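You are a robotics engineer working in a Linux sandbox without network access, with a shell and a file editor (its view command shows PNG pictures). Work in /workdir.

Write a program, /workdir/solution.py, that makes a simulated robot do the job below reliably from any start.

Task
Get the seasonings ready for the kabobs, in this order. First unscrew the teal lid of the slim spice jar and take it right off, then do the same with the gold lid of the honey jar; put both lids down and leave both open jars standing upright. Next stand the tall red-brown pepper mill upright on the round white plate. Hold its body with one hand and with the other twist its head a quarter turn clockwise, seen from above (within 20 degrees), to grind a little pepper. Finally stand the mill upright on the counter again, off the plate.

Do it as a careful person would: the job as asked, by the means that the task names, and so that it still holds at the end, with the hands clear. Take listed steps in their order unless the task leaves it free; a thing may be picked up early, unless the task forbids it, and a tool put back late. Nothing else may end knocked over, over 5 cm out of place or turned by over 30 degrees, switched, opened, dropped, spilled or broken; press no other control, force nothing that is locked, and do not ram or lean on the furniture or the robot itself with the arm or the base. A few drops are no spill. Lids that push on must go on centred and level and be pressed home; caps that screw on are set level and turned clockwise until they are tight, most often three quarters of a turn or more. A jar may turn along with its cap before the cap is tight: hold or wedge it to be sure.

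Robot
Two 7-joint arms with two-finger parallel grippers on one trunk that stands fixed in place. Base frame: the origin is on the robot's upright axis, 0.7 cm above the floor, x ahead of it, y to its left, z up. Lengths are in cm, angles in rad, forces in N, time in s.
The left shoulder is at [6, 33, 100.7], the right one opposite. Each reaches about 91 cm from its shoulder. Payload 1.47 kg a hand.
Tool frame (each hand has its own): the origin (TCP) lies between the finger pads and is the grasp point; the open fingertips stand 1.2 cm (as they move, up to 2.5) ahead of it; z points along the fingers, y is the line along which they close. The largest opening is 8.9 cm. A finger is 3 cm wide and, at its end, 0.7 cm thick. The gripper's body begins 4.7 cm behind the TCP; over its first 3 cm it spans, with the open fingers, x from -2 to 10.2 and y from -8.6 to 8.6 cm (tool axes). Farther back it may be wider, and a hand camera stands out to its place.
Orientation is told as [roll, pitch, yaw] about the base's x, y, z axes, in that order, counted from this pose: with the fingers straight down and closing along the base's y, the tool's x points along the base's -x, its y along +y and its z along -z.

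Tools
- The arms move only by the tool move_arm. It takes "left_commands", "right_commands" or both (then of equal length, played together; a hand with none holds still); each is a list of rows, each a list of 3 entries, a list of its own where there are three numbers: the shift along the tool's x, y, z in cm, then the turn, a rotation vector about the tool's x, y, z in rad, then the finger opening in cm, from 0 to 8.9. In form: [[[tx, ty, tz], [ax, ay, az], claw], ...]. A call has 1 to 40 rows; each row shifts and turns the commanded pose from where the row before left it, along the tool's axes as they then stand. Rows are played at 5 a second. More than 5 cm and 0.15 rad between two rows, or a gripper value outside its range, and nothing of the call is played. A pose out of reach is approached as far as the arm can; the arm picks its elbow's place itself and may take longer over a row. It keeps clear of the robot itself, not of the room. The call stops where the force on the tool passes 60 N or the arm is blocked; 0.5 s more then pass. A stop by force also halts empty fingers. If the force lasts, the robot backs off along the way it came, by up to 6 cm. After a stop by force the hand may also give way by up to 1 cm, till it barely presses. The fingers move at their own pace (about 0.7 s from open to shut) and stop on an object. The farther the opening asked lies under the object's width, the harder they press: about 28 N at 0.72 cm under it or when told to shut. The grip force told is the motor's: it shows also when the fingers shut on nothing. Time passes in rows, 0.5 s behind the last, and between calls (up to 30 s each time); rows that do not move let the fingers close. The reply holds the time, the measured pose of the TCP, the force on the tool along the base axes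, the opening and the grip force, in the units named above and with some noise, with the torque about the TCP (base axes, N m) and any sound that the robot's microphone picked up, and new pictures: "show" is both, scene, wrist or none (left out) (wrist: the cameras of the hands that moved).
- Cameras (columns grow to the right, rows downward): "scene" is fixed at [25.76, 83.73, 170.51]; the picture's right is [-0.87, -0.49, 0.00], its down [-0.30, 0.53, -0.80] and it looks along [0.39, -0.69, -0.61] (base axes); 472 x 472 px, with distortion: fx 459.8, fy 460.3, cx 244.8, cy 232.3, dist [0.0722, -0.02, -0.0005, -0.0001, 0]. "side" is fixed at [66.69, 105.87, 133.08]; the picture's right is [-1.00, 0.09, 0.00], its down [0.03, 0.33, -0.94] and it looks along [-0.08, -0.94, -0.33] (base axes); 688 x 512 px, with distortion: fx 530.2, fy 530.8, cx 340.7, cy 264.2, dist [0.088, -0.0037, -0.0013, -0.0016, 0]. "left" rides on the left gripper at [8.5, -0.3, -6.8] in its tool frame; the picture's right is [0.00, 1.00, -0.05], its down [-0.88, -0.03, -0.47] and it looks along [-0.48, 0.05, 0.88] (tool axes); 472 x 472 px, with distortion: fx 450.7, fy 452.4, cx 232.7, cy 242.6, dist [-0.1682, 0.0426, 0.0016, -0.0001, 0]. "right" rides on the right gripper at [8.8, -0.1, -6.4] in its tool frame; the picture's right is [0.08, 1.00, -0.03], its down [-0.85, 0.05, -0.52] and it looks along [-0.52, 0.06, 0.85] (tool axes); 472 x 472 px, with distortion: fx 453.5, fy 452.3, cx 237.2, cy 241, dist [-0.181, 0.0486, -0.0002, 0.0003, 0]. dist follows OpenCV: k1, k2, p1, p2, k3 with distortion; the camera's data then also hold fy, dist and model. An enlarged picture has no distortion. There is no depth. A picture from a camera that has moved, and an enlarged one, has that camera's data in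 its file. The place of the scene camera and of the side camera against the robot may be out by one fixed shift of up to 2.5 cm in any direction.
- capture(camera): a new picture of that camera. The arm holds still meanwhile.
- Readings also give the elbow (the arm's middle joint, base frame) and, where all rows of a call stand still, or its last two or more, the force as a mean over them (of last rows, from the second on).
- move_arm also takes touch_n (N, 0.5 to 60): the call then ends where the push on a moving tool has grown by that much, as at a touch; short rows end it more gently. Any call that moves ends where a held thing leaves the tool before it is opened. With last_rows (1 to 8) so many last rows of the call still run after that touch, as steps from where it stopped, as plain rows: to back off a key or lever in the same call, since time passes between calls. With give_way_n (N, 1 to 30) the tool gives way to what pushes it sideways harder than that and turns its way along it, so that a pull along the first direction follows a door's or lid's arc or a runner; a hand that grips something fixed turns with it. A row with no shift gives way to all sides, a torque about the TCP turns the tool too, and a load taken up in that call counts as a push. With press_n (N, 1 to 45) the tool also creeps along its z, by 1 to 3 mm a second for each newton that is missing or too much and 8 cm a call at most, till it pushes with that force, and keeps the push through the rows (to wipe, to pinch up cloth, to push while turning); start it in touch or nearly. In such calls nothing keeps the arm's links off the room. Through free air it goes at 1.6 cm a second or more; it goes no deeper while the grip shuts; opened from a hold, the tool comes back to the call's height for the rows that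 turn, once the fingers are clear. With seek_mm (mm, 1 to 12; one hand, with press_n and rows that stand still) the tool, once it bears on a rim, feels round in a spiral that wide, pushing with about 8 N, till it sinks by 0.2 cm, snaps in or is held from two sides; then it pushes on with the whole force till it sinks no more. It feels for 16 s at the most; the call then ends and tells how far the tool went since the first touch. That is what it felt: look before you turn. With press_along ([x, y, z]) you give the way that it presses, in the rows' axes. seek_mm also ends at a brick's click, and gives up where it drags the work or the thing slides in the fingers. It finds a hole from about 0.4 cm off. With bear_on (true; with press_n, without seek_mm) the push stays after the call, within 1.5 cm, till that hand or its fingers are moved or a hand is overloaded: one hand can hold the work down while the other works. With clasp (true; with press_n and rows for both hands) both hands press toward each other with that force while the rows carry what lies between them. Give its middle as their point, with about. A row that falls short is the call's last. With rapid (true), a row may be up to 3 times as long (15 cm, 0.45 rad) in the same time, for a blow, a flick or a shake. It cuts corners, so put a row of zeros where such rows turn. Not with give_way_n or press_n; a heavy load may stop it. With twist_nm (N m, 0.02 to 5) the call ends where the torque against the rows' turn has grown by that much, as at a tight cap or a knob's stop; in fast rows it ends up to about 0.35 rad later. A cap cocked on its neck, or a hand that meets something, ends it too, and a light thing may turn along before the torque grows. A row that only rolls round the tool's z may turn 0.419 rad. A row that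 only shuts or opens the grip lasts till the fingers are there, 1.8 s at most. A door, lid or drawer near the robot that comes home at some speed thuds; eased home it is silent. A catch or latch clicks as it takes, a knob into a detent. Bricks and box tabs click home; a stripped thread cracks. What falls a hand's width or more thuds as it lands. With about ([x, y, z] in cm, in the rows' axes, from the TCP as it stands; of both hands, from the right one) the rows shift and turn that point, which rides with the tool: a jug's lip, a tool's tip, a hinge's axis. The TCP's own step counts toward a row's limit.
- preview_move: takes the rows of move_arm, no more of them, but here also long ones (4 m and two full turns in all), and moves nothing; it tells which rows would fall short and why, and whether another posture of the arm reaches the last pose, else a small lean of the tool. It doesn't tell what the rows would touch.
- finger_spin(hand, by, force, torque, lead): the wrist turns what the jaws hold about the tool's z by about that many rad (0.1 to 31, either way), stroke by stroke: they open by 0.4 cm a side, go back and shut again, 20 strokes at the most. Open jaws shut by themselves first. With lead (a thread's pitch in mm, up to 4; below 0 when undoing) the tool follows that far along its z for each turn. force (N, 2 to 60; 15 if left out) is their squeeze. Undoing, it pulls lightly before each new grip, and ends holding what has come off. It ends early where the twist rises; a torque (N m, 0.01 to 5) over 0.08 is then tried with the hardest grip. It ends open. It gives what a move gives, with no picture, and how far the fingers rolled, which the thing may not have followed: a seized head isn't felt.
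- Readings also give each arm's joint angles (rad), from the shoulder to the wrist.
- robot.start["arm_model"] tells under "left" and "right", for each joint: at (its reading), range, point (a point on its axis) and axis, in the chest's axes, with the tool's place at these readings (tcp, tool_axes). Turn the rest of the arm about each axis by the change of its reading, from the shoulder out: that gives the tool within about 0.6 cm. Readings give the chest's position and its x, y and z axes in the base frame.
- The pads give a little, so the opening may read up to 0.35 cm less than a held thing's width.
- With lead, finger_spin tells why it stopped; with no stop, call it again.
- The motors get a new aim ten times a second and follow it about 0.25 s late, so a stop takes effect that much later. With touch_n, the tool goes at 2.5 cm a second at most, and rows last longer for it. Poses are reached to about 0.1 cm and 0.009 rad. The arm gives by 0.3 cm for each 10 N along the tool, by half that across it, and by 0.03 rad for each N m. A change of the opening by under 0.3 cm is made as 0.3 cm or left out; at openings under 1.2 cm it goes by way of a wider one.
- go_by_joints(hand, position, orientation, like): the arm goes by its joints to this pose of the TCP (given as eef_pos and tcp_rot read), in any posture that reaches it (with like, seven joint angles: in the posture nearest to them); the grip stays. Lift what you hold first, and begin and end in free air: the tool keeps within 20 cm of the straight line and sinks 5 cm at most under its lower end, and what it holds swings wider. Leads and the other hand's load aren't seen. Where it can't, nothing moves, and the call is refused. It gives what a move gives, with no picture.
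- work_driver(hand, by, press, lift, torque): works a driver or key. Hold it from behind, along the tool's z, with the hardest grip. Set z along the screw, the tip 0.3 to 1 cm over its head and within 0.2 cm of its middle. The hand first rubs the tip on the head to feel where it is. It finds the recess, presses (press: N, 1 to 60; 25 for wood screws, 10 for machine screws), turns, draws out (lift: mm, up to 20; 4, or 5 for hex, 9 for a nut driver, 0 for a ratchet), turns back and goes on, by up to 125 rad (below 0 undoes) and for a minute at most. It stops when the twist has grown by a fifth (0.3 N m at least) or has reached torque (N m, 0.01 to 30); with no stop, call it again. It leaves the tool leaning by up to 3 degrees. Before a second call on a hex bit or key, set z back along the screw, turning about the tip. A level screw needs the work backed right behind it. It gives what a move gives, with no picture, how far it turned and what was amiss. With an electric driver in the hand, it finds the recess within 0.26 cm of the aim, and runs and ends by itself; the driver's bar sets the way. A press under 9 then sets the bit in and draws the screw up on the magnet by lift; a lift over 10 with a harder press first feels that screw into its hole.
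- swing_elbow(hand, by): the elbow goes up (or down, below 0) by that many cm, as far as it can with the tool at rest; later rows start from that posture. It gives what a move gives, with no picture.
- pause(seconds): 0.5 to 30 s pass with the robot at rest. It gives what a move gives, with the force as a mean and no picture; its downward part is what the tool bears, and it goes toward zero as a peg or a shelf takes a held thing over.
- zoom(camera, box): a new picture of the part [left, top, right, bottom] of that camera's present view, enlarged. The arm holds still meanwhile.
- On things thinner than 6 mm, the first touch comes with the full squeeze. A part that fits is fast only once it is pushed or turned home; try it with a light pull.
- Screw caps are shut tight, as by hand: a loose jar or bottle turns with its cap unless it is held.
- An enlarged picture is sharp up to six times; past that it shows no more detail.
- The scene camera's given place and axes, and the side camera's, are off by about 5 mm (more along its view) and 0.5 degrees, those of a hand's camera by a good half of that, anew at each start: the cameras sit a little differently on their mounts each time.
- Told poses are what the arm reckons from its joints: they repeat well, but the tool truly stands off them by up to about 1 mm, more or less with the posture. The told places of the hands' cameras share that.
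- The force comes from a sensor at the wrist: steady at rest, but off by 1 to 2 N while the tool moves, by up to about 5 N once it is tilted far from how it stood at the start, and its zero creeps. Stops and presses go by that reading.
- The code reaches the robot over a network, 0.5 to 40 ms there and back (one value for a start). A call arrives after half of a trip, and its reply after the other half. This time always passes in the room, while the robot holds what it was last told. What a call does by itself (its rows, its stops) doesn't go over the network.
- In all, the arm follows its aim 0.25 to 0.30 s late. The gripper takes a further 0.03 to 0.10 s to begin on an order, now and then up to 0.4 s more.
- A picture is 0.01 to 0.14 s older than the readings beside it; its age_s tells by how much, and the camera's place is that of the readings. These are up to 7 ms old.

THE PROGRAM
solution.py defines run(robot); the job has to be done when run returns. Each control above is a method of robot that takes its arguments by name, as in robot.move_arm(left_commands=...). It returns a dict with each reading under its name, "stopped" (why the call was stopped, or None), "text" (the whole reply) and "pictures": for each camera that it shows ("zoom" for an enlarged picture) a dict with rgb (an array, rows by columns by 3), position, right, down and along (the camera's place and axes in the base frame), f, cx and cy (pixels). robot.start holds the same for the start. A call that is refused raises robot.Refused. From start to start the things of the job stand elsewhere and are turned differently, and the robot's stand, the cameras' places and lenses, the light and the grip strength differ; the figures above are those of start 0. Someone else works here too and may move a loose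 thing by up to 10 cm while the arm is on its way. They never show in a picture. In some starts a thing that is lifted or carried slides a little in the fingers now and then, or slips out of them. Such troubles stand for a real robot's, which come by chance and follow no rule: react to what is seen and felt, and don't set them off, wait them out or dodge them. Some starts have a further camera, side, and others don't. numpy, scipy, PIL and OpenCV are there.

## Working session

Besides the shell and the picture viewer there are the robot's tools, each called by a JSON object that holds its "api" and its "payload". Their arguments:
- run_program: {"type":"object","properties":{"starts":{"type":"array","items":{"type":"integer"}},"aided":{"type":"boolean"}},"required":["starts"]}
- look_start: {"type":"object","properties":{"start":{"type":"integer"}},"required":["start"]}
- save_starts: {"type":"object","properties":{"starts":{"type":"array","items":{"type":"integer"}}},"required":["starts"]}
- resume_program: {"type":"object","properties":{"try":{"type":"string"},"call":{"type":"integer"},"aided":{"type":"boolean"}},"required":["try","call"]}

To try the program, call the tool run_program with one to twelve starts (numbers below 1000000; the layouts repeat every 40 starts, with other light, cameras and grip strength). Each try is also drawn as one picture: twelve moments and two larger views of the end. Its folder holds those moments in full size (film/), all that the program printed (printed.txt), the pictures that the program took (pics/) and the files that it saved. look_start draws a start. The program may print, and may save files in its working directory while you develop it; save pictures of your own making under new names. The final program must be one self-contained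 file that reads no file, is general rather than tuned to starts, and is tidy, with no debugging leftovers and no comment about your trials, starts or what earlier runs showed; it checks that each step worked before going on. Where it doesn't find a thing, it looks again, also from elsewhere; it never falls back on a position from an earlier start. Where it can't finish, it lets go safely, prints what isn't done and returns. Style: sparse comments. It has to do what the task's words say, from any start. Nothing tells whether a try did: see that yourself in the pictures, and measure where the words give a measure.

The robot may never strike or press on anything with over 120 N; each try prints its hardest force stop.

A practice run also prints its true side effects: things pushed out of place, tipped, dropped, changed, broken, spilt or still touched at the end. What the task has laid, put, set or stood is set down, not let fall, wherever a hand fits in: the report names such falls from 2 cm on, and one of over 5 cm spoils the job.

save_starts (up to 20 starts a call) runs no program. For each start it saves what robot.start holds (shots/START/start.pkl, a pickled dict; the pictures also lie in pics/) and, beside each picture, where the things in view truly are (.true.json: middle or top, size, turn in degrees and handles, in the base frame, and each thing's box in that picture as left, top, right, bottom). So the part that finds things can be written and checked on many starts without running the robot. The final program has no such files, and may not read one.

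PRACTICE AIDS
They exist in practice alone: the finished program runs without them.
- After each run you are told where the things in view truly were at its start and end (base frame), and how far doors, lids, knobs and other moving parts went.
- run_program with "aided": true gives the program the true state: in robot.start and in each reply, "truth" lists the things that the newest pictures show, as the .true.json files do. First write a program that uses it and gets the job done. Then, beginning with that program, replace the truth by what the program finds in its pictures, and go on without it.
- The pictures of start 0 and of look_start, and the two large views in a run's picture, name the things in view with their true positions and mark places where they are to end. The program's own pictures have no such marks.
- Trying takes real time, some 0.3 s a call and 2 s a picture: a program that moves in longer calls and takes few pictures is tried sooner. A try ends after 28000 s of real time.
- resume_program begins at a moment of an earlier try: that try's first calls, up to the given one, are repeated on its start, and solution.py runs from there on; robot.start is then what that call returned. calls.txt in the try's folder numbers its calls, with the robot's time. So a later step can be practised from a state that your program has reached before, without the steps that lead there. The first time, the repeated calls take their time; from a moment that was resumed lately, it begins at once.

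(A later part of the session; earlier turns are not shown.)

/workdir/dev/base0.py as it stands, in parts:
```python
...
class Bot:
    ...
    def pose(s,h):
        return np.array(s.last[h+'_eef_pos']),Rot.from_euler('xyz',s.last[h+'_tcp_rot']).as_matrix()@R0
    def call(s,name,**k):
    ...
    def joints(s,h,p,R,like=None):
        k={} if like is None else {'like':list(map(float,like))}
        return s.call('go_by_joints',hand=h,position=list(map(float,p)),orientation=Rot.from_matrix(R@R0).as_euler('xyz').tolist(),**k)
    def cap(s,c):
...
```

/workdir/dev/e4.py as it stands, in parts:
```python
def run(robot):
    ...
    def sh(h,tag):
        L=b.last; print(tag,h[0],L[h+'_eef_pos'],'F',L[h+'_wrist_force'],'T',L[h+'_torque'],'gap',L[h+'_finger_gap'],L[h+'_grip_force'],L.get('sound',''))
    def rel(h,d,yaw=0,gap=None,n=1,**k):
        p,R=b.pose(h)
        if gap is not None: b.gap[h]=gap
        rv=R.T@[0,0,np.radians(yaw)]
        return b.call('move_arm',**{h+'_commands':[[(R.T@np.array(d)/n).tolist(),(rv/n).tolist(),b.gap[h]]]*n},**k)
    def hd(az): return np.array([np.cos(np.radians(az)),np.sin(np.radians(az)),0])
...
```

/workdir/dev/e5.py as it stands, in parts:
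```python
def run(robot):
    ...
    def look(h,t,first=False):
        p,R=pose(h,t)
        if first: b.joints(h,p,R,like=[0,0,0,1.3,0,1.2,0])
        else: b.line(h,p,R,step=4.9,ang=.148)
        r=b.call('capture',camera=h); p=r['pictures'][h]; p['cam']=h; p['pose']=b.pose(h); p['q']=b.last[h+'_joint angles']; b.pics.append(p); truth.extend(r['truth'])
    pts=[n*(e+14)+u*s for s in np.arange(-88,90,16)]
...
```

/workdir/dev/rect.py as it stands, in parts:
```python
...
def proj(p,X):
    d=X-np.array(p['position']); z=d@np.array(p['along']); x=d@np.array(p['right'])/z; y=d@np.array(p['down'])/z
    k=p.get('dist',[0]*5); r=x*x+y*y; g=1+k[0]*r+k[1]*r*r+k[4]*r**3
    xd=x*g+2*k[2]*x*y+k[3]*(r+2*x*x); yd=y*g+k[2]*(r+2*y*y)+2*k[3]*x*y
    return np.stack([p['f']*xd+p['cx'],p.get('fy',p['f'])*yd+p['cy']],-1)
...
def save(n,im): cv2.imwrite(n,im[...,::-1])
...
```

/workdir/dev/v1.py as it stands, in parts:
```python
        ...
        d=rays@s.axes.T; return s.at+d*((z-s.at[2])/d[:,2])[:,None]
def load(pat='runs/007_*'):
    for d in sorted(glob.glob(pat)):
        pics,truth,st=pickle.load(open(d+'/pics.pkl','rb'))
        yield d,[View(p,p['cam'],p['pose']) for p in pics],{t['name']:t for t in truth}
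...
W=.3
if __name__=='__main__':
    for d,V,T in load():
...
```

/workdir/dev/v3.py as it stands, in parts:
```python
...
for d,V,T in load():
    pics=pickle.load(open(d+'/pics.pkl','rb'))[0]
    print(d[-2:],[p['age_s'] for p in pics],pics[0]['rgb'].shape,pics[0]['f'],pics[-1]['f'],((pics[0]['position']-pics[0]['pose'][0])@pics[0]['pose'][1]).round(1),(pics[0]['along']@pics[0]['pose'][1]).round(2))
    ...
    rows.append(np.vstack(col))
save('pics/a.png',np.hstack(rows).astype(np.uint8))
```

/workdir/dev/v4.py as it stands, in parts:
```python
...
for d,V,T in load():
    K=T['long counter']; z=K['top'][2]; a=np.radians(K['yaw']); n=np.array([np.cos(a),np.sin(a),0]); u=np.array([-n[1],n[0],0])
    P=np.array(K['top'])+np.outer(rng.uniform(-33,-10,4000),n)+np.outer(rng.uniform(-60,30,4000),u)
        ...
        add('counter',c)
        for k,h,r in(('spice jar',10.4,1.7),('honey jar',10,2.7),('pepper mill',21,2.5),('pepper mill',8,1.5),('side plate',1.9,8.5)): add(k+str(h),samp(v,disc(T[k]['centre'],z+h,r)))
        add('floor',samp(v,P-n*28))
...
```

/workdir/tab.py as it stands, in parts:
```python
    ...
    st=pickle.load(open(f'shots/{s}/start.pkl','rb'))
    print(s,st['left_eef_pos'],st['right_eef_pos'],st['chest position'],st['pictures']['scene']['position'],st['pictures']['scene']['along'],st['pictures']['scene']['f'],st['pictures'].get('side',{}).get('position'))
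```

```bash
cd /workdir && mkdir -p src && cat > src/a_head.py <<'E'
"""Opens the spice jar and the honey jar, then grinds pepper on the plate.

Lengths are in cm and angles in degrees. A pose is (x, y, z, heading, pitch): the fingers
close along a level line and point along the heading, pitch degrees below the horizon.
"""
from dataclasses import dataclass
from itertools import combinations, product

import cv2
import numpy as np
from scipy import ndimage
from scipy.optimize import least_squares
from scipy.sparse import csr_matrix
from scipy.sparse.csgraph import dijkstra
from scipy.spatial import cKDTree
from scipy.spatial.transform import Rotation

FINGERS_DOWN = np.diag([-1.0, 1.0, -1.0])
USUAL_COUNTER_HEIGHT = 91.0

LID_SEAT = 8.6
HEAD_HEIGHT = 21.1
PLATE_FLOOR = 0.65
MILL_PROFILE = [(0, 2.85), (1.5, 2.9), (2.6, 2.85), (3.5, 2.6), (6, 2.3), (8.5, 2.0), (11, 1.9), (14, 2.0),
                (18, 2.3), (19.7, 2.35), (20.4, 2.55), (21.1, 2.82), (21.8, 2.6), (22.4, 1.9)]


class Setback(Exception):
    """A step did not work out; it may be tried again."""


def unit(heading):
    a = np.radians(heading)
    return np.stack([np.cos(a), np.sin(a)], -1)


def bearing(vector):
    return np.degrees(np.arctan2(vector[..., 1], vector[..., 0]))


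def length(vector):
    return np.linalg.norm(vector, axis=-1)


def ramp(value, zero, one):
    return np.clip((value - zero) / (one - zero), 0, 1)


def at_height(xy, z):
    xy = np.asarray(xy, float)
    return np.stack(np.broadcast_arrays(xy[..., 0], xy[..., 1], z), -1)


def blur(image, sigma):
    return cv2.GaussianBlur(image, (0, 0), sigma)


def morph(mask, operation, radius):
    kernel = cv2.getStructuringElement(cv2.MORPH_ELLIPSE, (2 * radius + 1, 2 * radius + 1))
    return cv2.morphologyEx(mask.astype(np.uint8), operation, kernel) > 0


def sample(image, pixels):
    """Values of a one-channel image at (column, row) positions."""
    return ndimage.map_coordinates(image, [pixels[..., 1], pixels[..., 0]], order=1, mode="nearest")


E
cat > src/b_see.py <<'E'
# ---------------------------------------------------------------- seeing

class View:
    """A hand camera's picture with its geometry."""

    def __init__(self, picture, hand, tcp, tool, gap):
        self.hand = hand
        self.rgb = blur(picture["rgb"].astype(np.float32), 0.8)
        self.focal = np.array([picture["f"], picture.get("fy", picture["f"])])
        self.centre = np.array([picture["cx"], picture["cy"]])
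        self.dist = np.array(picture.get("dist", np.zeros(5)), float)
        self.told_eye = np.array(picture["position"], float)
        self.told_axes = np.column_stack([picture["right"], picture["down"], picture["along"]])
        self.remount(np.zeros(6))
        self.clear = np.zeros(self.rgb.shape[:2], np.float32)
        self.clear[2:-2, 2:-2] = 1
        for side in (-1, 1):
            corners = product((-1.7, 1.7), (side * (gap / 2 - 0.5), side * (gap / 2 + 2)), (-4, fingertip(gap) + 0.5))
            self.fill(self.clear, tcp + np.array(list(corners)) @ tool.T, 0)
        self.tones = None

    def remount(self, error):
        self.eye = self.told_eye + self.told_axes @ error[:3]
        self.axes = self.told_axes @ Rotation.from_rotvec(error[3:]).as_matrix()

    def rays(self, points):
        return (points - self.eye) @ self.axes

    def hits(self, rays, z):
        ways = rays @ self.axes.T
        return (self.eye + ways * (z - self.eye[2]) / ways[:, 2:])[:, :2]

    def project(self, points):
        rays = self.rays(points)
        depth = np.maximum(rays[..., 2], 0.5)
        x, y = rays[..., 0] / depth, rays[..., 1] / depth
        k1, k2, p1, p2, k3 = self.dist
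        rr = np.minimum(x * x + y * y, 1)
        gain = 1 + rr * (k1 + rr * (k2 + rr * k3))
        bent = [x * gain + 2 * p1 * x * y + p2 * (rr + 2 * x * x), y * gain + p1 * (rr + 2 * y * y) + 2 * p2 * x * y]
        return (np.stack(bent, -1) * self.focal + self.centre).astype(np.float32)

    def shows(self, pixels):
        return sample(self.clear, pixels) > 0.9

    def fill(self, mask, points, value):
        hull = cv2.convexHull(np.round(self.project(points).reshape(-1, 2) * 16).astype(np.int32))
        cv2.fillConvexPoly(mask, hull, value, shift=4)

    def balance(self, counter_rgb):
        """Redness, yellowness and lightness against the counter, which cancels light and colour cast."""
        r, g, b = np.moveaxis(np.log((self.rgb + 4) / (np.float32(counter_rgb) + 4)), -1, 0)
        self.tones = r - g, g - b, g

    def likeness(self, colour):
        red, yellow, light = self.tones
        glare = ramp(self.rgb[..., 0], 215, 245) * ramp(self.rgb[..., 1], 180, 220)
        if colour == "teal":
            return ramp(red, -0.22, -0.45) * ramp(yellow, 0.3, 0.15) * ramp(yellow, -0.6, -0.4) * (1 - glare)
        if colour == "gold":
            gold = ramp(yellow, 0.12, 0.35) * ramp(abs(red), 0.45, 0.25) * ramp(light, -0.9, -0.1)
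            return np.maximum(gold, 0.6 * glare)
        if colour == "red":
            return ramp(red, 0.22, 0.5)
        return np.maximum(ramp(light, 0.45, 0.9) * ramp(yellow, 0.25, 0.1) * ramp(red, 0.15, 0), glare)


class Shape:
    """The coloured part of an upright round thing, from its (height, radius) profile."""

    def __init__(self, colour, profile, spread=0.02):
        self.colour, self.spread = colour, spread
        heights, radii = np.array(profile, float).T
        self.heights = np.union1d(heights, np.arange(heights[0], heights[-1], 0.7))
        self.radii = np.interp(self.heights, heights, radii)
        self.rings = at_height(self.radii[:, None, None] * unit(np.arange(0, 360, 7.5)), self.heights[:, None])

    def votes(self, views, feet):
        """How well the colour fills the shape, and ends with it, with its foot at each of these places."""
        levels = np.unique(np.linspace(len(self.heights) - 1, 0, 1 + len(self.heights) // 6).astype(int))
        rings = self.rings[levels, ::4]
        total, weight = np.zeros(len(feet)), np.full(len(feet), 0.4)
        for view in views:
            like = blur(view.likeness(self.colour), 1.5)
            near = np.flatnonzero(view.shows(view.project(feet[:, None] + rings.mean(1))).any(1))
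            inner, outer = (view.project(feet[near, None, None] + rings * [k, k, 1]) for k in (0.75, 1.3))
            seen = view.shows(inner) & view.shows(outer)
            total[near] += (seen * sample(like, inner) * (1 - 0.7 * sample(like, outer))).mean((1, 2))
            weight[near] += seen.mean((1, 2))
        return total / weight

    def outline(self, view, foot, size):
        """The ring points on the silhouette, with their pixels and outward normals."""
        rings = foot + self.rings * [size, size, 1]
        mask = np.zeros_like(view.clear)
        for k in range(max(len(rings) - 1, 1)):
            view.fill(mask, rings[k:k + 2], 1)
        mask, pixels = blur(mask, 2.5), view.project(rings)
        on_rim = (sample(mask, pixels) < 0.66) & view.shows(pixels)
        pixels = pixels[on_rim]
        normals = np.stack([sample(mask, pixels - d) - sample(mask, pixels + d) for d in np.eye(2)], -1)
        return self.rings[on_rim], pixels, normals / (length(normals)[:, None] + 1e-6)

    def edges(self, view, foot, size, span):
        """Where the picture has this colour's edge, within span of the silhouette."""
        points, pixels, normals = self.outline(view, foot, size)
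        scale = view.focal[0] / length(foot + points - view.eye)
        steps = np.arange(-span - 0.3, span + 0.301, 0.05)
        probes = pixels[:, None] + (scale[:, None] * steps)[..., None] * normals[:, None]
        like = ndimage.uniform_filter1d(sample(view.likeness(self.colour), probes), 5, axis=1)
        tones = np.stack([sample(tone, probes) for tone in view.tones], -1)
        jump = length(ndimage.gaussian_filter1d(tones, 1.5, axis=1, order=1))[:, 6:-6]
        strength = jump / (jump + 0.05) * (0.05 + like[:, 2:-10]) * (1.25 - like[:, 10:-2])
        best = (strength * (1 - 0.4 * (steps[6:-6] / span) ** 2)).argmax(1)
        rows = np.arange(len(best))
        return points, probes[rows, best + 6], normals / scale[:, None], ramp(strength[rows, best], 0.04, 0.2)

    def fit(self, views, foot):
        """Lays the silhouette on the pictures' edges: gives the share that agrees, the foot and the size."""
        state = np.r_[foot, 1.0]

        def misses(x):
            return np.concatenate([((view.project(x[:3] + points * [x[3], x[3], 1]) - pixels) * normals).sum(1)
                                   for view, (points, pixels, normals, _) in zip(views, found)])

        def residuals(x):
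            return np.r_[misses(x) * trust, 0.5 * (x[2] - foot[2]), 0.1 * (x[3] - 1) / self.spread]

        for span in (1.2, 0.6, 0.35):
            found = [self.edges(view, state[:3], state[3], span) for view in views]
            strength = np.concatenate([f[3] for f in found])
            if strength.sum() < 8:
                return 0.0, foot, 1.0
            for width in (span, span / 2, span / 4):
                trust = np.sqrt(strength / (1 + (misses(state) / width) ** 2))
                now = residuals(state)
                slopes = np.column_stack([(residuals(state + d) - now) / 0.02 for d in 0.02 * np.eye(4)])
                state = state - np.linalg.lstsq(slopes, now, rcond=None)[0]
        if abs(state[2] - foot[2]) > 1.2 or abs(state[3] - 1) > 0.06 + 2 * self.spread:
            return 0.0, foot, 1.0
        return (strength * (abs(misses(state)) < 0.2)).sum() / max(len(strength), 30), state[:3], state[3]

    def find(self, views, feet):
        """The best fit among these places, or None."""
        votes = self.votes(views, feet)
        fits = []
        for _ in range(3):
            k = votes.argmax()
            if votes[k] < 0.15:
                break
            share, foot, size = self.fit(views, feet[k])
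            if share > 0.5:
                fits.append((share + votes[k], foot, size))
            votes[length(feet - feet[k]) < 1.5 * self.radii.max()] = 0
        return max(fits, key=lambda fit: fit[0])[1:] if fits else None


class Counter:
    """The counter top, found from where its speckles agree between views."""

    CELL = 0.2
    CORNER = np.array([0.0, -100.0])
    MOUNT_SPREAD = np.array([0.3, 0.3, 0.4, 0.004, 0.004, 0.004])

    def __init__(self):
        self.xy = self.CORNER + self.CELL * np.stack(np.mgrid[:550, :1000], -1)
        self.z = USUAL_COUNTER_HEIGHT
        self.mounts = {"left": np.zeros(6), "right": np.zeros(6)}
        self.views, self.speckles, self.ties = [], [], []
        self.inward, self.edge = unit(0), 0.0
        self.bare = self.room = None

    def depth(self, xy):
        """Distance behind the front edge."""
        return xy[..., :2] @ self.inward - self.edge

    def room_at(self, xy):
        """Distance to the trays, the bowls and the counter's ends."""
        return sample(self.room, ((xy[..., :2] - self.CORNER) / self.CELL)[..., ::-1])

    def flatten(self, view):
        """The view's fine texture, laid on the counter's plane."""
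        pixels = view.project(at_height(self.xy, self.z))
        grey = np.log(view.rgb @ np.float32([0.6, 0.3, 0.1]) + 8)
        flat = cv2.remap(grey, pixels, None, cv2.INTER_LINEAR, borderMode=cv2.BORDER_REPLICATE)
        flat -= blur(flat, 2)
        return flat / (np.sqrt(blur(flat * flat, 3)) + 0.01) * cv2.remap(view.clear, pixels, None, cv2.INTER_NEAREST)

    def match(self, first, second):
        """Pairs of places that show the same speckles in two flattened views."""
        def peak(before, top, after):
            return (before - after) / (2 * (before - 2 * top + after))

        shared = ndimage.minimum_filter((first * second != 0)[::5, ::5], 9, mode="constant")[::5, ::5]
        pairs = []
        for r, c in np.argwhere(shared[:-1, :-1]) * 25:
            score = cv2.matchTemplate(second[r - 25:r + 26, c - 25:c + 26], first[r - 12:r + 13, c - 12:c + 13],
                                      cv2.TM_CCORR_NORMED)
            p, q = np.unravel_index(score.argmax(), score.shape)
            if score[p, q] > 0.6 and 0 < p < 26 and 0 < q < 26 and (score > 0.7 * score[p, q]).sum() < 10:
                shift = [p - 13 + peak(*score[p - 1:p + 2, q]), q - 13 + peak(*score[p, q - 1:q + 2])]
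                pairs.append([self.xy[r, c], self.xy[r, c] + self.CELL * np.array(shift)])
        return at_height(np.reshape(pairs, (-1, 2, 2)), self.z)

    def register(self, view, keep):
        """Ties a view to the earlier ones, which refines the counter's height and the cameras' mounts."""
        flat = self.flatten(view)
        for other, speckles in zip(self.views, self.speckles):
            pairs = self.match(flat, speckles)
            if len(pairs) > 3:
                self.ties.append((view, view.rays(pairs[:, 0]), other, other.rays(pairs[:, 1])))
        if keep:
            self.views.append(view)
            self.speckles.append(flat)

    def adjust(self):
        def gaps(x):
            self.z = x[0]
            self.mounts = {"left": x[1:7] * self.MOUNT_SPREAD, "right": x[7:] * self.MOUNT_SPREAD}
            for view in views:
                view.remount(self.mounts[view.hand])
            return np.vstack([a.hits(rays_a, self.z) - b.hits(rays_b, self.z) for a, rays_a, b, rays_b in self.ties])

        if not self.ties:
            raise Setback("the counter top was not found")
        views = {tie[0] for tie in self.ties} | set(self.views)
        x = np.r_[self.z, self.mounts["left"] / self.MOUNT_SPREAD, self.mounts["right"] / self.MOUNT_SPREAD]
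        for width in (2, 0.6, 0.25, 0.15):
            trust = 1 / (1 + (length(gaps(x))[:, None] / width) ** 2)
            x = least_squares(lambda v: np.r_[(gaps(v) * trust).ravel(), 0.15 * v[1:]], x, max_nfev=4).x
        gaps(x)
        self.speckles = [self.flatten(view) for view in self.views]

    def trace(self):
        """Finds the bare top and its front edge."""
        slopes = [(cv2.Sobel(s, -1, 1, 0), cv2.Sobel(s, -1, 0, 1)) for s in self.speckles]
        energies = [blur(u * u + v * v, 4) + 1 for u, v in slopes]
        agreed = np.zeros(self.xy.shape[:2], bool)
        for ((u1, v1), e1), ((u2, v2), e2) in combinations(zip(slopes, energies), 2):
            if (u1 * u2).any():
                uu, vv, uv = blur(u1 * u2, 4), blur(v1 * v2, 4), blur(u1 * v2 + v1 * u2, 4)
                # A straight edge agrees in one direction only, speckles in all.
                agreed |= uu + vv - np.hypot(uu - vv, uv) > 0.4 * np.sqrt(e1 * e2)
        self.bare = morph(morph(agreed, cv2.MORPH_CLOSE, 2), cv2.MORPH_OPEN, 8)
        points = self.xy[::2, ::2][self.bare[::2, ::2]]
        if len(points) < 500:
            raise Setback("the counter top was not found")
        best = 0
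        for heading in np.arange(-70, 70, 0.25):
            counts = np.histogram(points @ unit(heading), 500, (0, 100))[0]
            rise = ndimage.gaussian_filter1d(counts.astype(float), 3, order=1)
            if rise.max() > best:
                best, self.inward, self.edge = rise.max(), unit(heading), rise.argmax() * 0.2

    def chart(self, things):
        """Maps the room that the job's own things have on the counter."""
        free = self.bare.copy()
        for thing in things:
            free |= length(self.xy - thing.xy) < thing.radius + 1.5
        front = self.depth(self.xy) < 1
        free = morph(free | front, cv2.MORPH_CLOSE, 4)
        free = morph(ndimage.binary_fill_holes(morph(free, cv2.MORPH_OPEN, 6)), cv2.MORPH_OPEN, 16)
        self.room = ndimage.distance_transform_edt(free | front) * self.CELL

    def colour_in(self, view):
        for source in [view] + sorted(self.views, key=lambda other: other.hand != view.hand):
            pixels = source.project(at_height(self.xy[::4, ::4][self.bare[::4, ::4]], self.z))
            columns, rows = pixels[source.shows(pixels)].astype(int).T
            if len(rows) > 600:
                break
        return np.median(source.rgb[rows, columns], axis=0)


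E
cat > dev/t_see.py <<'E'
import sys,pickle,glob,time
sys.path.insert(0,'dev')
from rect import save
from types import SimpleNamespace as NS
exec(open('src/a_head.py').read()+open('src/b_see.py').read())
def fingertip(g): return np.interp(g,[0,4,6,8.9],[2.5,2.35,2.0,1.2])
SH={'spice jar':(Shape('teal',[(0,1.95),(1.75,1.95)]),8.6),'honey jar':(Shape('gold',[(0,2.98),(1.35,2.98)]),8.6),'pepper mill':(Shape('red',MILL_PROFILE),0),'side plate':(Shape('white',[(1.8,9.6)],.05),0)}
out=[]
for d in sorted(glob.glob('runs/007_*')):
    pics,truth,st=pickle.load(open(d+'/pics.pkl','rb')); T={t['name']:t for t in truth}
    t0=time.time(); K=Counter()
    for p in pics: K.register(View(p,p['cam'],*p['pose'],8.9),True)
    K.adjust(); K.trace()
    c=T['long counter']; n=unit(c['yaw'])
    print(d[-2:],'dz %.2f yaw %.1f edge %.2f'%(K.z-c['top'][2],bearing(K.inward)-c['yaw'],35.15-K.depth(np.array(c['top']))),'%.1fs'%(time.time()-t0),end=' | ')
    for v in K.views: v.balance(K.colour_in(v))
    g=K.xy[::4,::4].reshape(-1,2); g=g[(K.depth(g)>0)&(K.depth(g)<40)]
    th=[]
    for k,(s,h) in SH.items():
        feet=at_height(g,K.z+h); vo=s.votes(K.views,feet); o=[]
        for i in range(2):
            j=vo.argmax(); sh,f,sz=s.fit(K.views,feet[j]); o.append('%.2f/%.2f'%(vo[j],sh)); vo[length(feet-feet[j])<1.5*s.radii.max()]=0
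        r=s.find(K.views,feet)
        print('\n    ',k[:5],*o,None if r is None else ((r[0]-[*T[k]['centre'][:2],c['top'][2]+h]).round(2).tolist(),round(float(r[1]),3)),end='')
        th.append(NS(xy=np.array(T[k]['centre'][:2]),radius=T[k]['size'][0]/2))
    K.chart(th); print(' %.1fs'%(time.time()-t0))
    im=np.zeros(K.xy.shape[:2]+(3,),np.float32); dist=np.full(im.shape[:2],1e9)
    for v in K.views:
        px=v.project(at_height(K.xy,K.z)); dd=np.where(v.shows(px),length(K.xy-v.eye[:2]),1e9); im[dd<dist]=cv2.remap(v.rgb,px,None,1)[dd<dist]; dist=np.minimum(dd,dist)
    im[morph(K.bare,cv2.MORPH_GRADIENT,1)]=(0,120,255); im[morph((K.room>0)&(K.depth(K.xy)>0),cv2.MORPH_GRADIENT,1)]=(0,255,0)
    x0=190 if abs(c['yaw'])<20 else 100
    out.append(im[x0:x0+330][::-1,::-1])
save('pics/a.png',cv2.resize(np.hstack([np.vstack(out[:6]),np.vstack(out[6:])]).astype(np.uint8),None,fx=.65,fy=.65,interpolation=cv2.INTER_AREA))
E
python3 dev/t_see.py
```

```text
40 dz -0.12 yaw -1.0 edge 0.49 1.4s | 
     spice 0.71/1.00 0.10/0.13 ([-0.05, -0.05, -0.26], 0.975)
     honey 0.68/0.82 0.36/0.10 ([0.03, -0.12, -0.15], 0.968)
     peppe 0.52/0.96 0.30/0.00 ([-0.12, -0.02, -0.18], 0.964)
     side  0.81/0.99 0.75/0.17 ([0.02, -0.04, -0.14], 1.023) 5.1s
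41 dz 0.04 yaw -0.5 edge 0.95 1.0s | 
     spice 0.68/1.00 0.22/0.06 ([0.13, -0.11, -0.06], 1.001)
     honey 0.58/0.96 0.43/0.00 ([-0.01, -0.25, -0.22], 0.986)
     peppe 0.51/0.93 0.23/0.34 ([-0.04, -0.19, 0.23], 1.0)
     side  0.78/0.97 0.73/0.40 ([0.19, -0.01, 0.14], 1.027) 4.5s
42 dz -0.55 yaw -0.8 edge 0.82 1.1s | 
     spice 0.75/1.00 0.21/0.12 ([-0.03, -0.06, -0.67], 0.998)
     honey 0.62/0.88 0.49/0.40 ([-0.0, -0.12, -0.5], 0.965)
     peppe 0.55/0.95 0.27/0.30 ([-0.06, -0.04, -0.64], 1.0)
     side  0.78/0.28 0.77/0.97 ([0.01, 0.04, -0.25], 0.98) 4.7s
43 dz -0.18 yaw 0.5 edge 0.01 1.0s | 
     spice 0.79/1.00 0.10/0.07 ([-0.02, 0.02, -0.26], 0.992)
     honey 0.54/0.92 0.39/0.34 ([-0.13, -0.16, -0.7], 0.985)
     peppe 0.53/0.84 0.24/0.00 ([-0.08, 0.06, -0.12], 0.968)
     side  0.80/0.99 0.69/0.31 ([-0.02, -0.01, -0.09], 0.997) 4.4s
45 dz 0.05 yaw 1.2 edge -0.12 1.0s | 
     spice 0.75/1.00 0.08/0.00 ([0.0, -0.1, -0.06], 0.986)
     honey 0.77/0.88 0.45/0.68 ([0.18, -0.07, -0.04], 0.971)
     peppe 0.53/0.90 0.29/0.58 ([0.08, -0.08, 0.12], 0.992)
     side  0.77/0.98 0.74/0.34 ([0.06, 0.03, 0.21], 1.046) 4.1s
46 dz 0.04 yaw -0.8 edge 0.31 1.1s | 
     spice 0.76/1.00 0.12/0.26 ([-0.16, 0.12, 0.05], 0.981)
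     honey 0.61/0.93 0.39/0.53 ([-0.09, 0.07, -0.12], 0.993)
     peppe 0.55/0.96 0.31/0.61 ([-0.19, 0.15, 0.2], 0.988)
     side  0.80/0.97 0.75/0.27 ([-0.25, 0.17, 0.23], 1.037) 4.6s
49 dz -0.04 yaw 0.2 edge 0.60 1.0s | 
     spice 0.78/1.00 0.14/0.33 ([-0.06, 0.05, -0.13], 0.987)
     honey 0.68/0.91 0.46/0.33 ([-0.18, -0.04, -0.07], 0.927)
     peppe 0.51/0.96 0.31/0.39 ([-0.09, -0.01, -0.27], 0.996)
     side  0.86/0.96 0.69/0.29 ([0.02, 0.03, 0.16], 0.981) 4.1s
52 dz -0.04 yaw -0.8 edge 0.46 1.0s | 
     spice 0.61/1.00 0.22/0.12 ([-0.04, -0.07, -0.14], 0.993)
     honey 0.59/0.96 0.48/0.39 ([-0.07, 0.04, -0.11], 0.998)
     peppe 0.54/0.96 0.31/0.00 ([0.01, -0.0, -0.1], 0.98)
     side  0.79/0.95 0.69/0.22 ([-0.04, -0.01, 0.19], 1.004) 4.7s
62 dz -0.13 yaw -0.8 edge 0.43 0.8s | 
     spice 0.70/1.00 0.07/0.07 ([0.04, -0.13, -0.23], 0.994)
     honey 0.64/0.88 0.37/0.27 ([-0.03, -0.15, -0.09], 0.964)
     peppe 0.51/0.95 0.29/0.20 ([0.08, -0.14, -0.01], 0.975)
     side  0.82/0.99 0.68/0.28 ([0.07, -0.14, 0.01], 1.035) 3.2s
65 dz 0.06 yaw 0.3 edge 0.28 1.0s | 
     spice 0.83/1.00 0.16/0.06 ([0.04, 0.09, -0.02], 1.001)
     honey 0.68/0.97 0.42/0.39 ([0.08, 0.17, -0.04], 0.984)
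     peppe 0.53/0.95 0.24/0.60 ([0.09, 0.04, 0.24], 0.999)
     side  0.79/0.66 0.70/0.29 ([-0.06, 0.43, -0.03], 1.034) 4.7s
74 dz -0.16 yaw 0.5 edge 0.58 1.1s | 
     spice 0.76/1.00 0.15/0.09 ([0.02, -0.07, -0.3], 0.991)
     honey 0.75/0.89 0.50/0.52 ([-0.02, -0.01, -0.31], 0.983)
     peppe 0.53/0.95 0.26/0.60 ([-0.09, -0.07, -0.07], 0.997)
     side  0.80/0.95 0.72/0.24 ([-0.0, 0.03, 0.03], 0.977) 4.6s
78 dz 0.52 yaw -0.8 edge 0.21 0.9s | 
     spice 0.81/1.00 0.18/0.17 ([-0.24, 0.09, 0.43], 0.976)
     honey 0.62/0.84 0.42/0.24 ([-0.26, -0.02, 0.71], 0.954)
     peppe 0.47/0.98 0.27/0.44 ([-0.19, 0.1, -0.3], 1.024)
     side  0.84/0.95 0.63/0.35 ([-0.32, -0.05, 0.68], 0.971) 3.6s
```

View /workdir/pics/a.png

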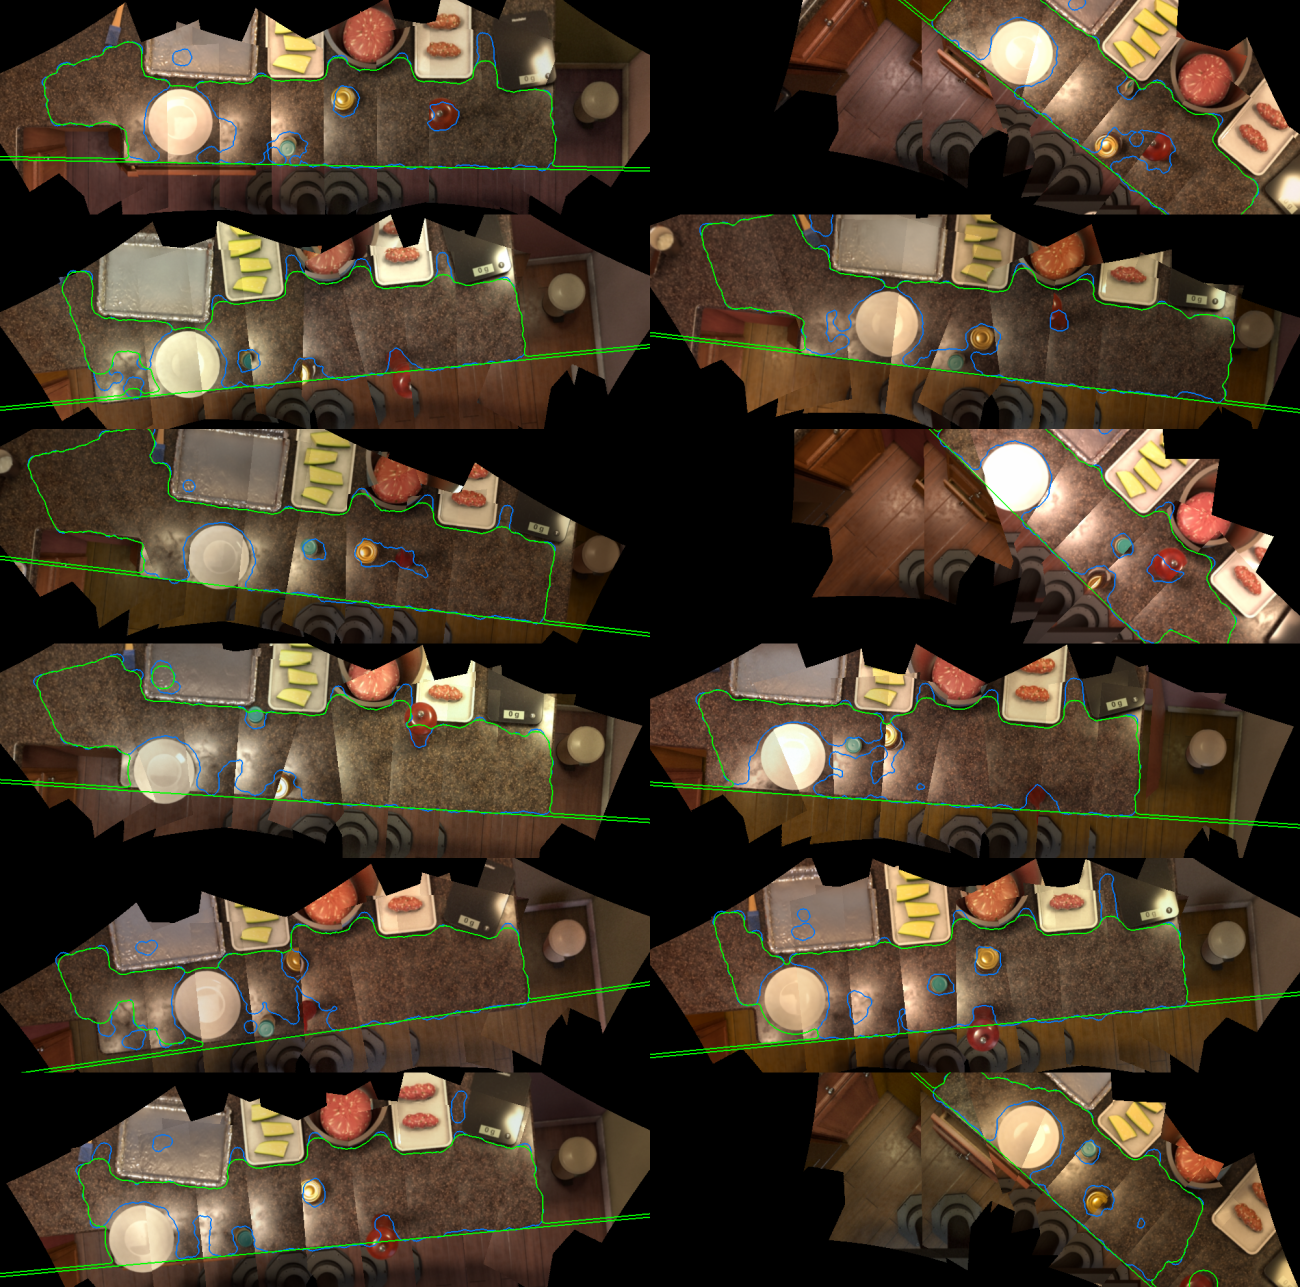

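```bash
cd /workdir && python3 - <<'E'
s=open('src/b_see.py').read()
s=s.replace("""        for heading in np.arange(-70, 70, 0.25):
            counts = np.histogram(points @ unit(heading), 500, (0, 100))[0]
            rise = ndimage.gaussian_filter1d(counts.astype(float), 3, order=1)
            if rise.max() > best:
                best, self.inward, self.edge = rise.max(), unit(heading), rise.argmax() * 0.2
""","""        for heading in np.arange(-70, 70, 0.2):
            counts = np.histogram(points @ unit(heading), 1000, (0, 100))[0]
            counts = ndimage.gaussian_filter1d(counts.astype(float), 2.5)
            if counts.max() > best:
                best, self.inward, self.edge = counts.max(), unit(heading), counts.argmax() * 0.1
""")
s=s.replace("""        points = self.xy[::2, ::2][self.bare[::2, ::2]]
        if len(points) < 500:
""","""        columns = np.flatnonzero(self.bare.any(0))
        points = self.xy[self.bare.argmax(0)[columns], columns]
        if len(points) < 60:
""")
s=s.replace("""        free = self.bare.copy()
        for thing in things:
            free |= length(self.xy - thing.xy) < thing.radius + 1.5
        front""","""        between = np.zeros(self.bare.shape, np.uint8)
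        cells = np.int32([(thing.xy - self.CORNER)[::-1] / self.CELL for thing in things])
        cv2.fillConvexPoly(between, cv2.convexHull(cells), 1)
        free = self.bare | morph(between, cv2.MORPH_DILATE, 15)
        for thing in things:
            free |= length(self.xy - thing.xy) < thing.radius + 1.5
        front""")
open('src/b_see.py','w').write(s)
E
cat > src/c_arm.py <<'E'
# ---------------------------------------------------------------- arms

WIDE_OPEN = 8.9
WRIST_BACK = 24.7
WRIST_OFFSET = 7.6


def fingertip(gap):
    """How far the fingertips stand ahead of the TCP."""
    return float(np.interp(gap, [0, 4, 6, WIDE_OPEN], [2.5, 2.35, 2.05, 1.2]))


def make_pose(xy, z, heading, pitch):
    xy = np.asarray(xy, float)
    return np.stack(np.broadcast_arrays(xy[..., 0], xy[..., 1], z, heading, pitch), -1)


def change(x=0.0, y=0.0, z=0.0, heading=0.0, pitch=0.0):
    return np.array([x, y, z, heading, pitch])


def tool_axes(poses):
    ahead, pitch = unit(poses[..., 3]), np.radians(poses[..., 4])
    x = at_height(ahead * np.sin(pitch)[..., None], np.cos(pitch))
    z = at_height(ahead * np.cos(pitch)[..., None], -np.sin(pitch))
    return np.stack([x, np.cross(z, x), z], -1)


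def wrapped(degrees):
    return (degrees + 180) % 360 - 180


class Arm:
    def __init__(self, robot, readings, name):
        self.robot, self.readings, self.name = robot, readings, name
        model = robot.start["arm_model"][name]
        self.shoulder = np.add(robot.start["chest position"], model["point"][0])
        self.swivel = model["axis"][0][2]
        self.camera = (robot.start["pictures"][name]["position"] - self.read("eef_pos")) @ self.tool
        self.opening = WIDE_OPEN
        self.way_out = []
        self.load = None

    def read(self, key):
        return np.array(self.readings[f"{self.name}_{key}"], float)

    @property
    def tool(self):
        return Rotation.from_euler("xyz", self.read("tcp_rot")).as_matrix() @ FINGERS_DOWN

    @property
    def pose(self):
        _, y, z = self.tool.T
        heading = bearing(np.array([-y[1], y[0]]))
        return np.r_[self.read("eef_pos"), heading, bearing(np.array([z[:2] @ unit(heading), -z[2]]))]

    def outward(self, xy):
        return bearing(xy[..., :2] - self.shoulder[:2])

    def wrists(self, poses):
        """Where the wrist joint stands, from the shoulder."""
        axes = tool_axes(poses)
        x, z = axes[..., 0], axes[..., 2]
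        back = poses[..., :3] - WRIST_BACK * z - self.shoulder
        across = back - (back * z).sum(-1, keepdims=True) * z
        return back - WRIST_OFFSET * np.where(poses[..., 4:] > 45, across / length(across)[..., None], x)

    def slack(self, poses):
        """Reach to spare; below zero a pose is too far, too near or too twisted."""
        wrist = self.wrists(poses)
        twist = np.interp(poses[..., 4], [50, 90], [75, 150]) - abs(wrapped(poses[..., 3] - bearing(wrist)))
        return np.min([63.6 - length(wrist), length(wrist[..., :2]) - 13, length(wrist) - 19, twist / 5], 0)

    def spheres(self, poses, gap):
        """Spheres (x, y, z, radius) that cover the hand and the forearm at each pose."""
        half, tip = gap / 2, fingertip(gap)
        paired = np.array([[0.7, half + 0.3, tip - 0.8, 0.9], [-0.7, half + 0.3, tip - 0.8, 0.9],
                           [0, half + 0.4, tip - 3, 1.4], [0, half + 1.2, tip - 5, 1.5],
                           [0, 5.6 + 0.2 * gap, -4.4 - 0.27 * gap, 1.3], [0, 3, -7, 2.6], [0, 2.3, -11.5, 3.5]])
        single = [[0, 0, -7, 2.5], [-4, 0, -10.2, 2.4], [*(self.camera + [0.5, 0, -1.6]), 2], [6, 0, -10.7, 1.2],
                  [0, 0, -16.5, 4.6], [-2, 0, -21, 5], [0, 0, -26, 4.2]]
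        hand = np.vstack([paired, paired * [1, -1, 1, 1], single])
        axes, wrist = tool_axes(poses), self.wrists(poses)
        to_elbow = [0, 0, 25] - wrist
        to_elbow /= length(to_elbow)[..., None]
        arm = (self.shoulder + wrist)[..., None, :] + np.stack([4 * axes[..., 1], -4 * axes[..., 1], 9 * to_elbow], -2)
        centres = np.concatenate([poses[..., None, :3] + hand[:, :3] @ np.swapaxes(axes, -1, -2), arm], -2)
        radii = np.broadcast_to(np.r_[hand[:, 3], 5.5, 5.5, 6][:, None], centres.shape[:-1] + (1,))
        return np.concatenate([centres, radii], -1)

    def call(self, control, **arguments):
        try:
            reply = getattr(self.robot, control)(**arguments)
        except self.robot.Refused as refusal:
            raise Setback(f"{control} was refused: {refusal}") from refusal
        self.readings.update(reply)
        return reply

    def play(self, rows, **options):
        """Plays the rows and tells whether they ended at the touch that was asked for."""
        for first in range(0, len(rows), 40):
            stop = self.call("move_arm", **{f"{self.name}_commands": rows[first:first + 40]}, **options)["stopped"]
            if stop and "touch_n" in options and "as much as was asked" in stop:
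                return True
            if stop:
                raise Setback(stop)
        return False

    def still(self, count):
        return [[[0, 0, 0], [0, 0, 0], self.opening]] * count

    def rows(self, poses, axes, speed, turn_speed):
        rows, last = [], self.pose
        for goal in poses:
            way = goal - last
            count = int(max(length(way[:3]) / speed, length(way[3:]) / turn_speed) * 5) + 1
            for pose in np.linspace(last, goal, count + 1)[1:]:
                turned = tool_axes(pose)
                turn = Rotation.from_matrix(axes.T @ turned).as_rotvec()
                rows.append([(way[:3] @ axes / count).tolist(), turn.tolist(), self.opening])
                axes = turned
            last = goal
        return rows

    def move(self, *poses, speed=24, settle=0):
        """Goes through the poses in free air."""
        axes = tool_axes(self.pose)
        roll = Rotation.from_matrix(self.tool.T @ axes).as_rotvec()
        count = int(length(roll) / 0.14 + 0.9)
        levelling = [[[0, 0, 0], (roll / count).tolist(), self.opening] for _ in range(count)]
        self.play(levelling + self.rows(poses, axes if count else self.tool, speed, 38) + self.still(settle))

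    def expect(self, pose):
        miss = self.pose - pose
        if length(miss[:3]) > 0.7 or length(miss[3:]) > 3:
            raise Setback(f"the {self.name} hand fell short of its aim")

    def nudge(self, step, speed=5, turn_speed=38, **options):
        """Shifts the commanded pose, whatever presses on the hand."""
        pose = self.pose
        return self.play(self.rows([pose + step], tool_axes(pose), speed, turn_speed), **options)

    def lower(self, depth, force=3):
        return self.nudge(change(z=-depth), speed=1.2, touch_n=force)

    def jaws(self, opening):
        self.opening = float(min(opening, WIDE_OPEN))
        self.play(self.still(1))
        return float(self.read("finger_gap"))

    def swing_to(self, pose):
        """Goes by the joints, into the posture with the elbow up and the wrist unwound."""
        angles = Rotation.from_matrix(tool_axes(pose) @ FINGERS_DOWN).as_euler("xyz")
        posture = [float(self.swivel * np.radians(self.outward(pose))), -0.3, 0, 1.8, 0, 1.0, 0]
        self.call("go_by_joints", hand=self.name, position=pose[:3].tolist(), orientation=angles.tolist(), like=posture)

    def arc(self, start, goal):
        """Poses on the way between two, with the wrist going round the shoulder."""
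        poses = np.linspace(start, goal, 3 + int(abs(self.outward(goal) - self.outward(start)) / 35))
        lever = WRIST_BACK * tool_axes(poses)[:, :2, 2]
        ends = (poses[:, :2] - lever - self.shoulder[:2])[[0, -1]]
        radius, heading = (np.linspace(*f(ends), len(poses)) for f in (length, bearing))
        poses[:, :2] = self.shoulder[:2] + radius[:, None] * unit(heading) + lever
        return poses[1:]

    def photograph(self):
        picture = self.call("capture", camera=self.name)["pictures"][self.name]
        return View(picture, self.name, self.read("eef_pos"), self.tool, float(self.read("finger_gap")))


E
cat > src/d_plan.py <<'E'
# ---------------------------------------------------------------- planning

STROKE = 76
QUARTER_TURN = 90
CARRY_LIFT = 1.3
CLUTTER_HEIGHT = 12
MOVE_COST = 12
SKEWS = (0, -15, 15, -30, 30, -45, 45)


@dataclass(frozen=True)
class Grip:
    """How the fingers take a thing: TCP height over its foot, pitch, width there, TCP short of its axis."""
    height: float
    pitch: float
    width: float
    short: float = 0.0
    cost: float = 0.0

    @property
    def opening(self):
        return min(self.width + 3.6, WIDE_OPEN)


@dataclass(eq=False)
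class Thing:
    name: str
    radius: float
    height: float
    shape: Shape
    carry_grips: tuple = ()
    hold_grip: Grip = None
    lid: "Thing" = None
    xy: np.ndarray = None
    floor: float = 0.0

    @property
    def mark(self):
        """The shape by which it is found, and that shape's height over the counter."""
        return (self.lid.shape, self.floor + LID_SEAT) if self.lid else (self.shape, self.floor)

    @property
    def grips(self):
        if not self.lid:
            return self.carry_grips
        return self.carry_grips + tuple(Grip(LID_SEAT + 2.1, pitch, 2 * self.lid.radius, short, 5)
                                        for pitch, short in ((50, 0.7), (68, 0.5)))


@dataclass
class Plan:
    """A step: its cost, the spheres that it sweeps and what the job needs to carry it out."""
    cost: float = np.inf
    step: str = ""
    details: tuple = ()
    sweep: np.ndarray = None


def cheapest(plans):
    return min(plans, key=lambda plan: plan.cost, default=Plan())


def tightness(clearance, least, roomy, weight):
    return np.where(clearance < least, np.inf, weight * ramp(clearance, roomy, least) ** 2)


def way_in(pose):
    """The poses by which the fingers come in along their axis: a first look, a last look, the grip."""
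    back = -tool_axes(pose)[..., 2]
    way = np.stack([pose] * 3, -2)
    way[..., 0, :3] += 15 * back
    way[..., 0, 2] = np.maximum(way[..., 0, 2], pose[..., 2] + 11)
    way[..., 1, :3] += 7 * back
    return way


def way_down(pose, heading):
    """The poses by which the fingers come from above, leaning along the heading while they are high."""
    way = pose[..., None, :] + [change(z=8, pitch=-15), change(z=2.6), change()]
    way[..., 0, 3] = heading
    return way


def gather(*spheres):
    return np.vstack([np.reshape(group, (-1, 4)) for group in spheres])


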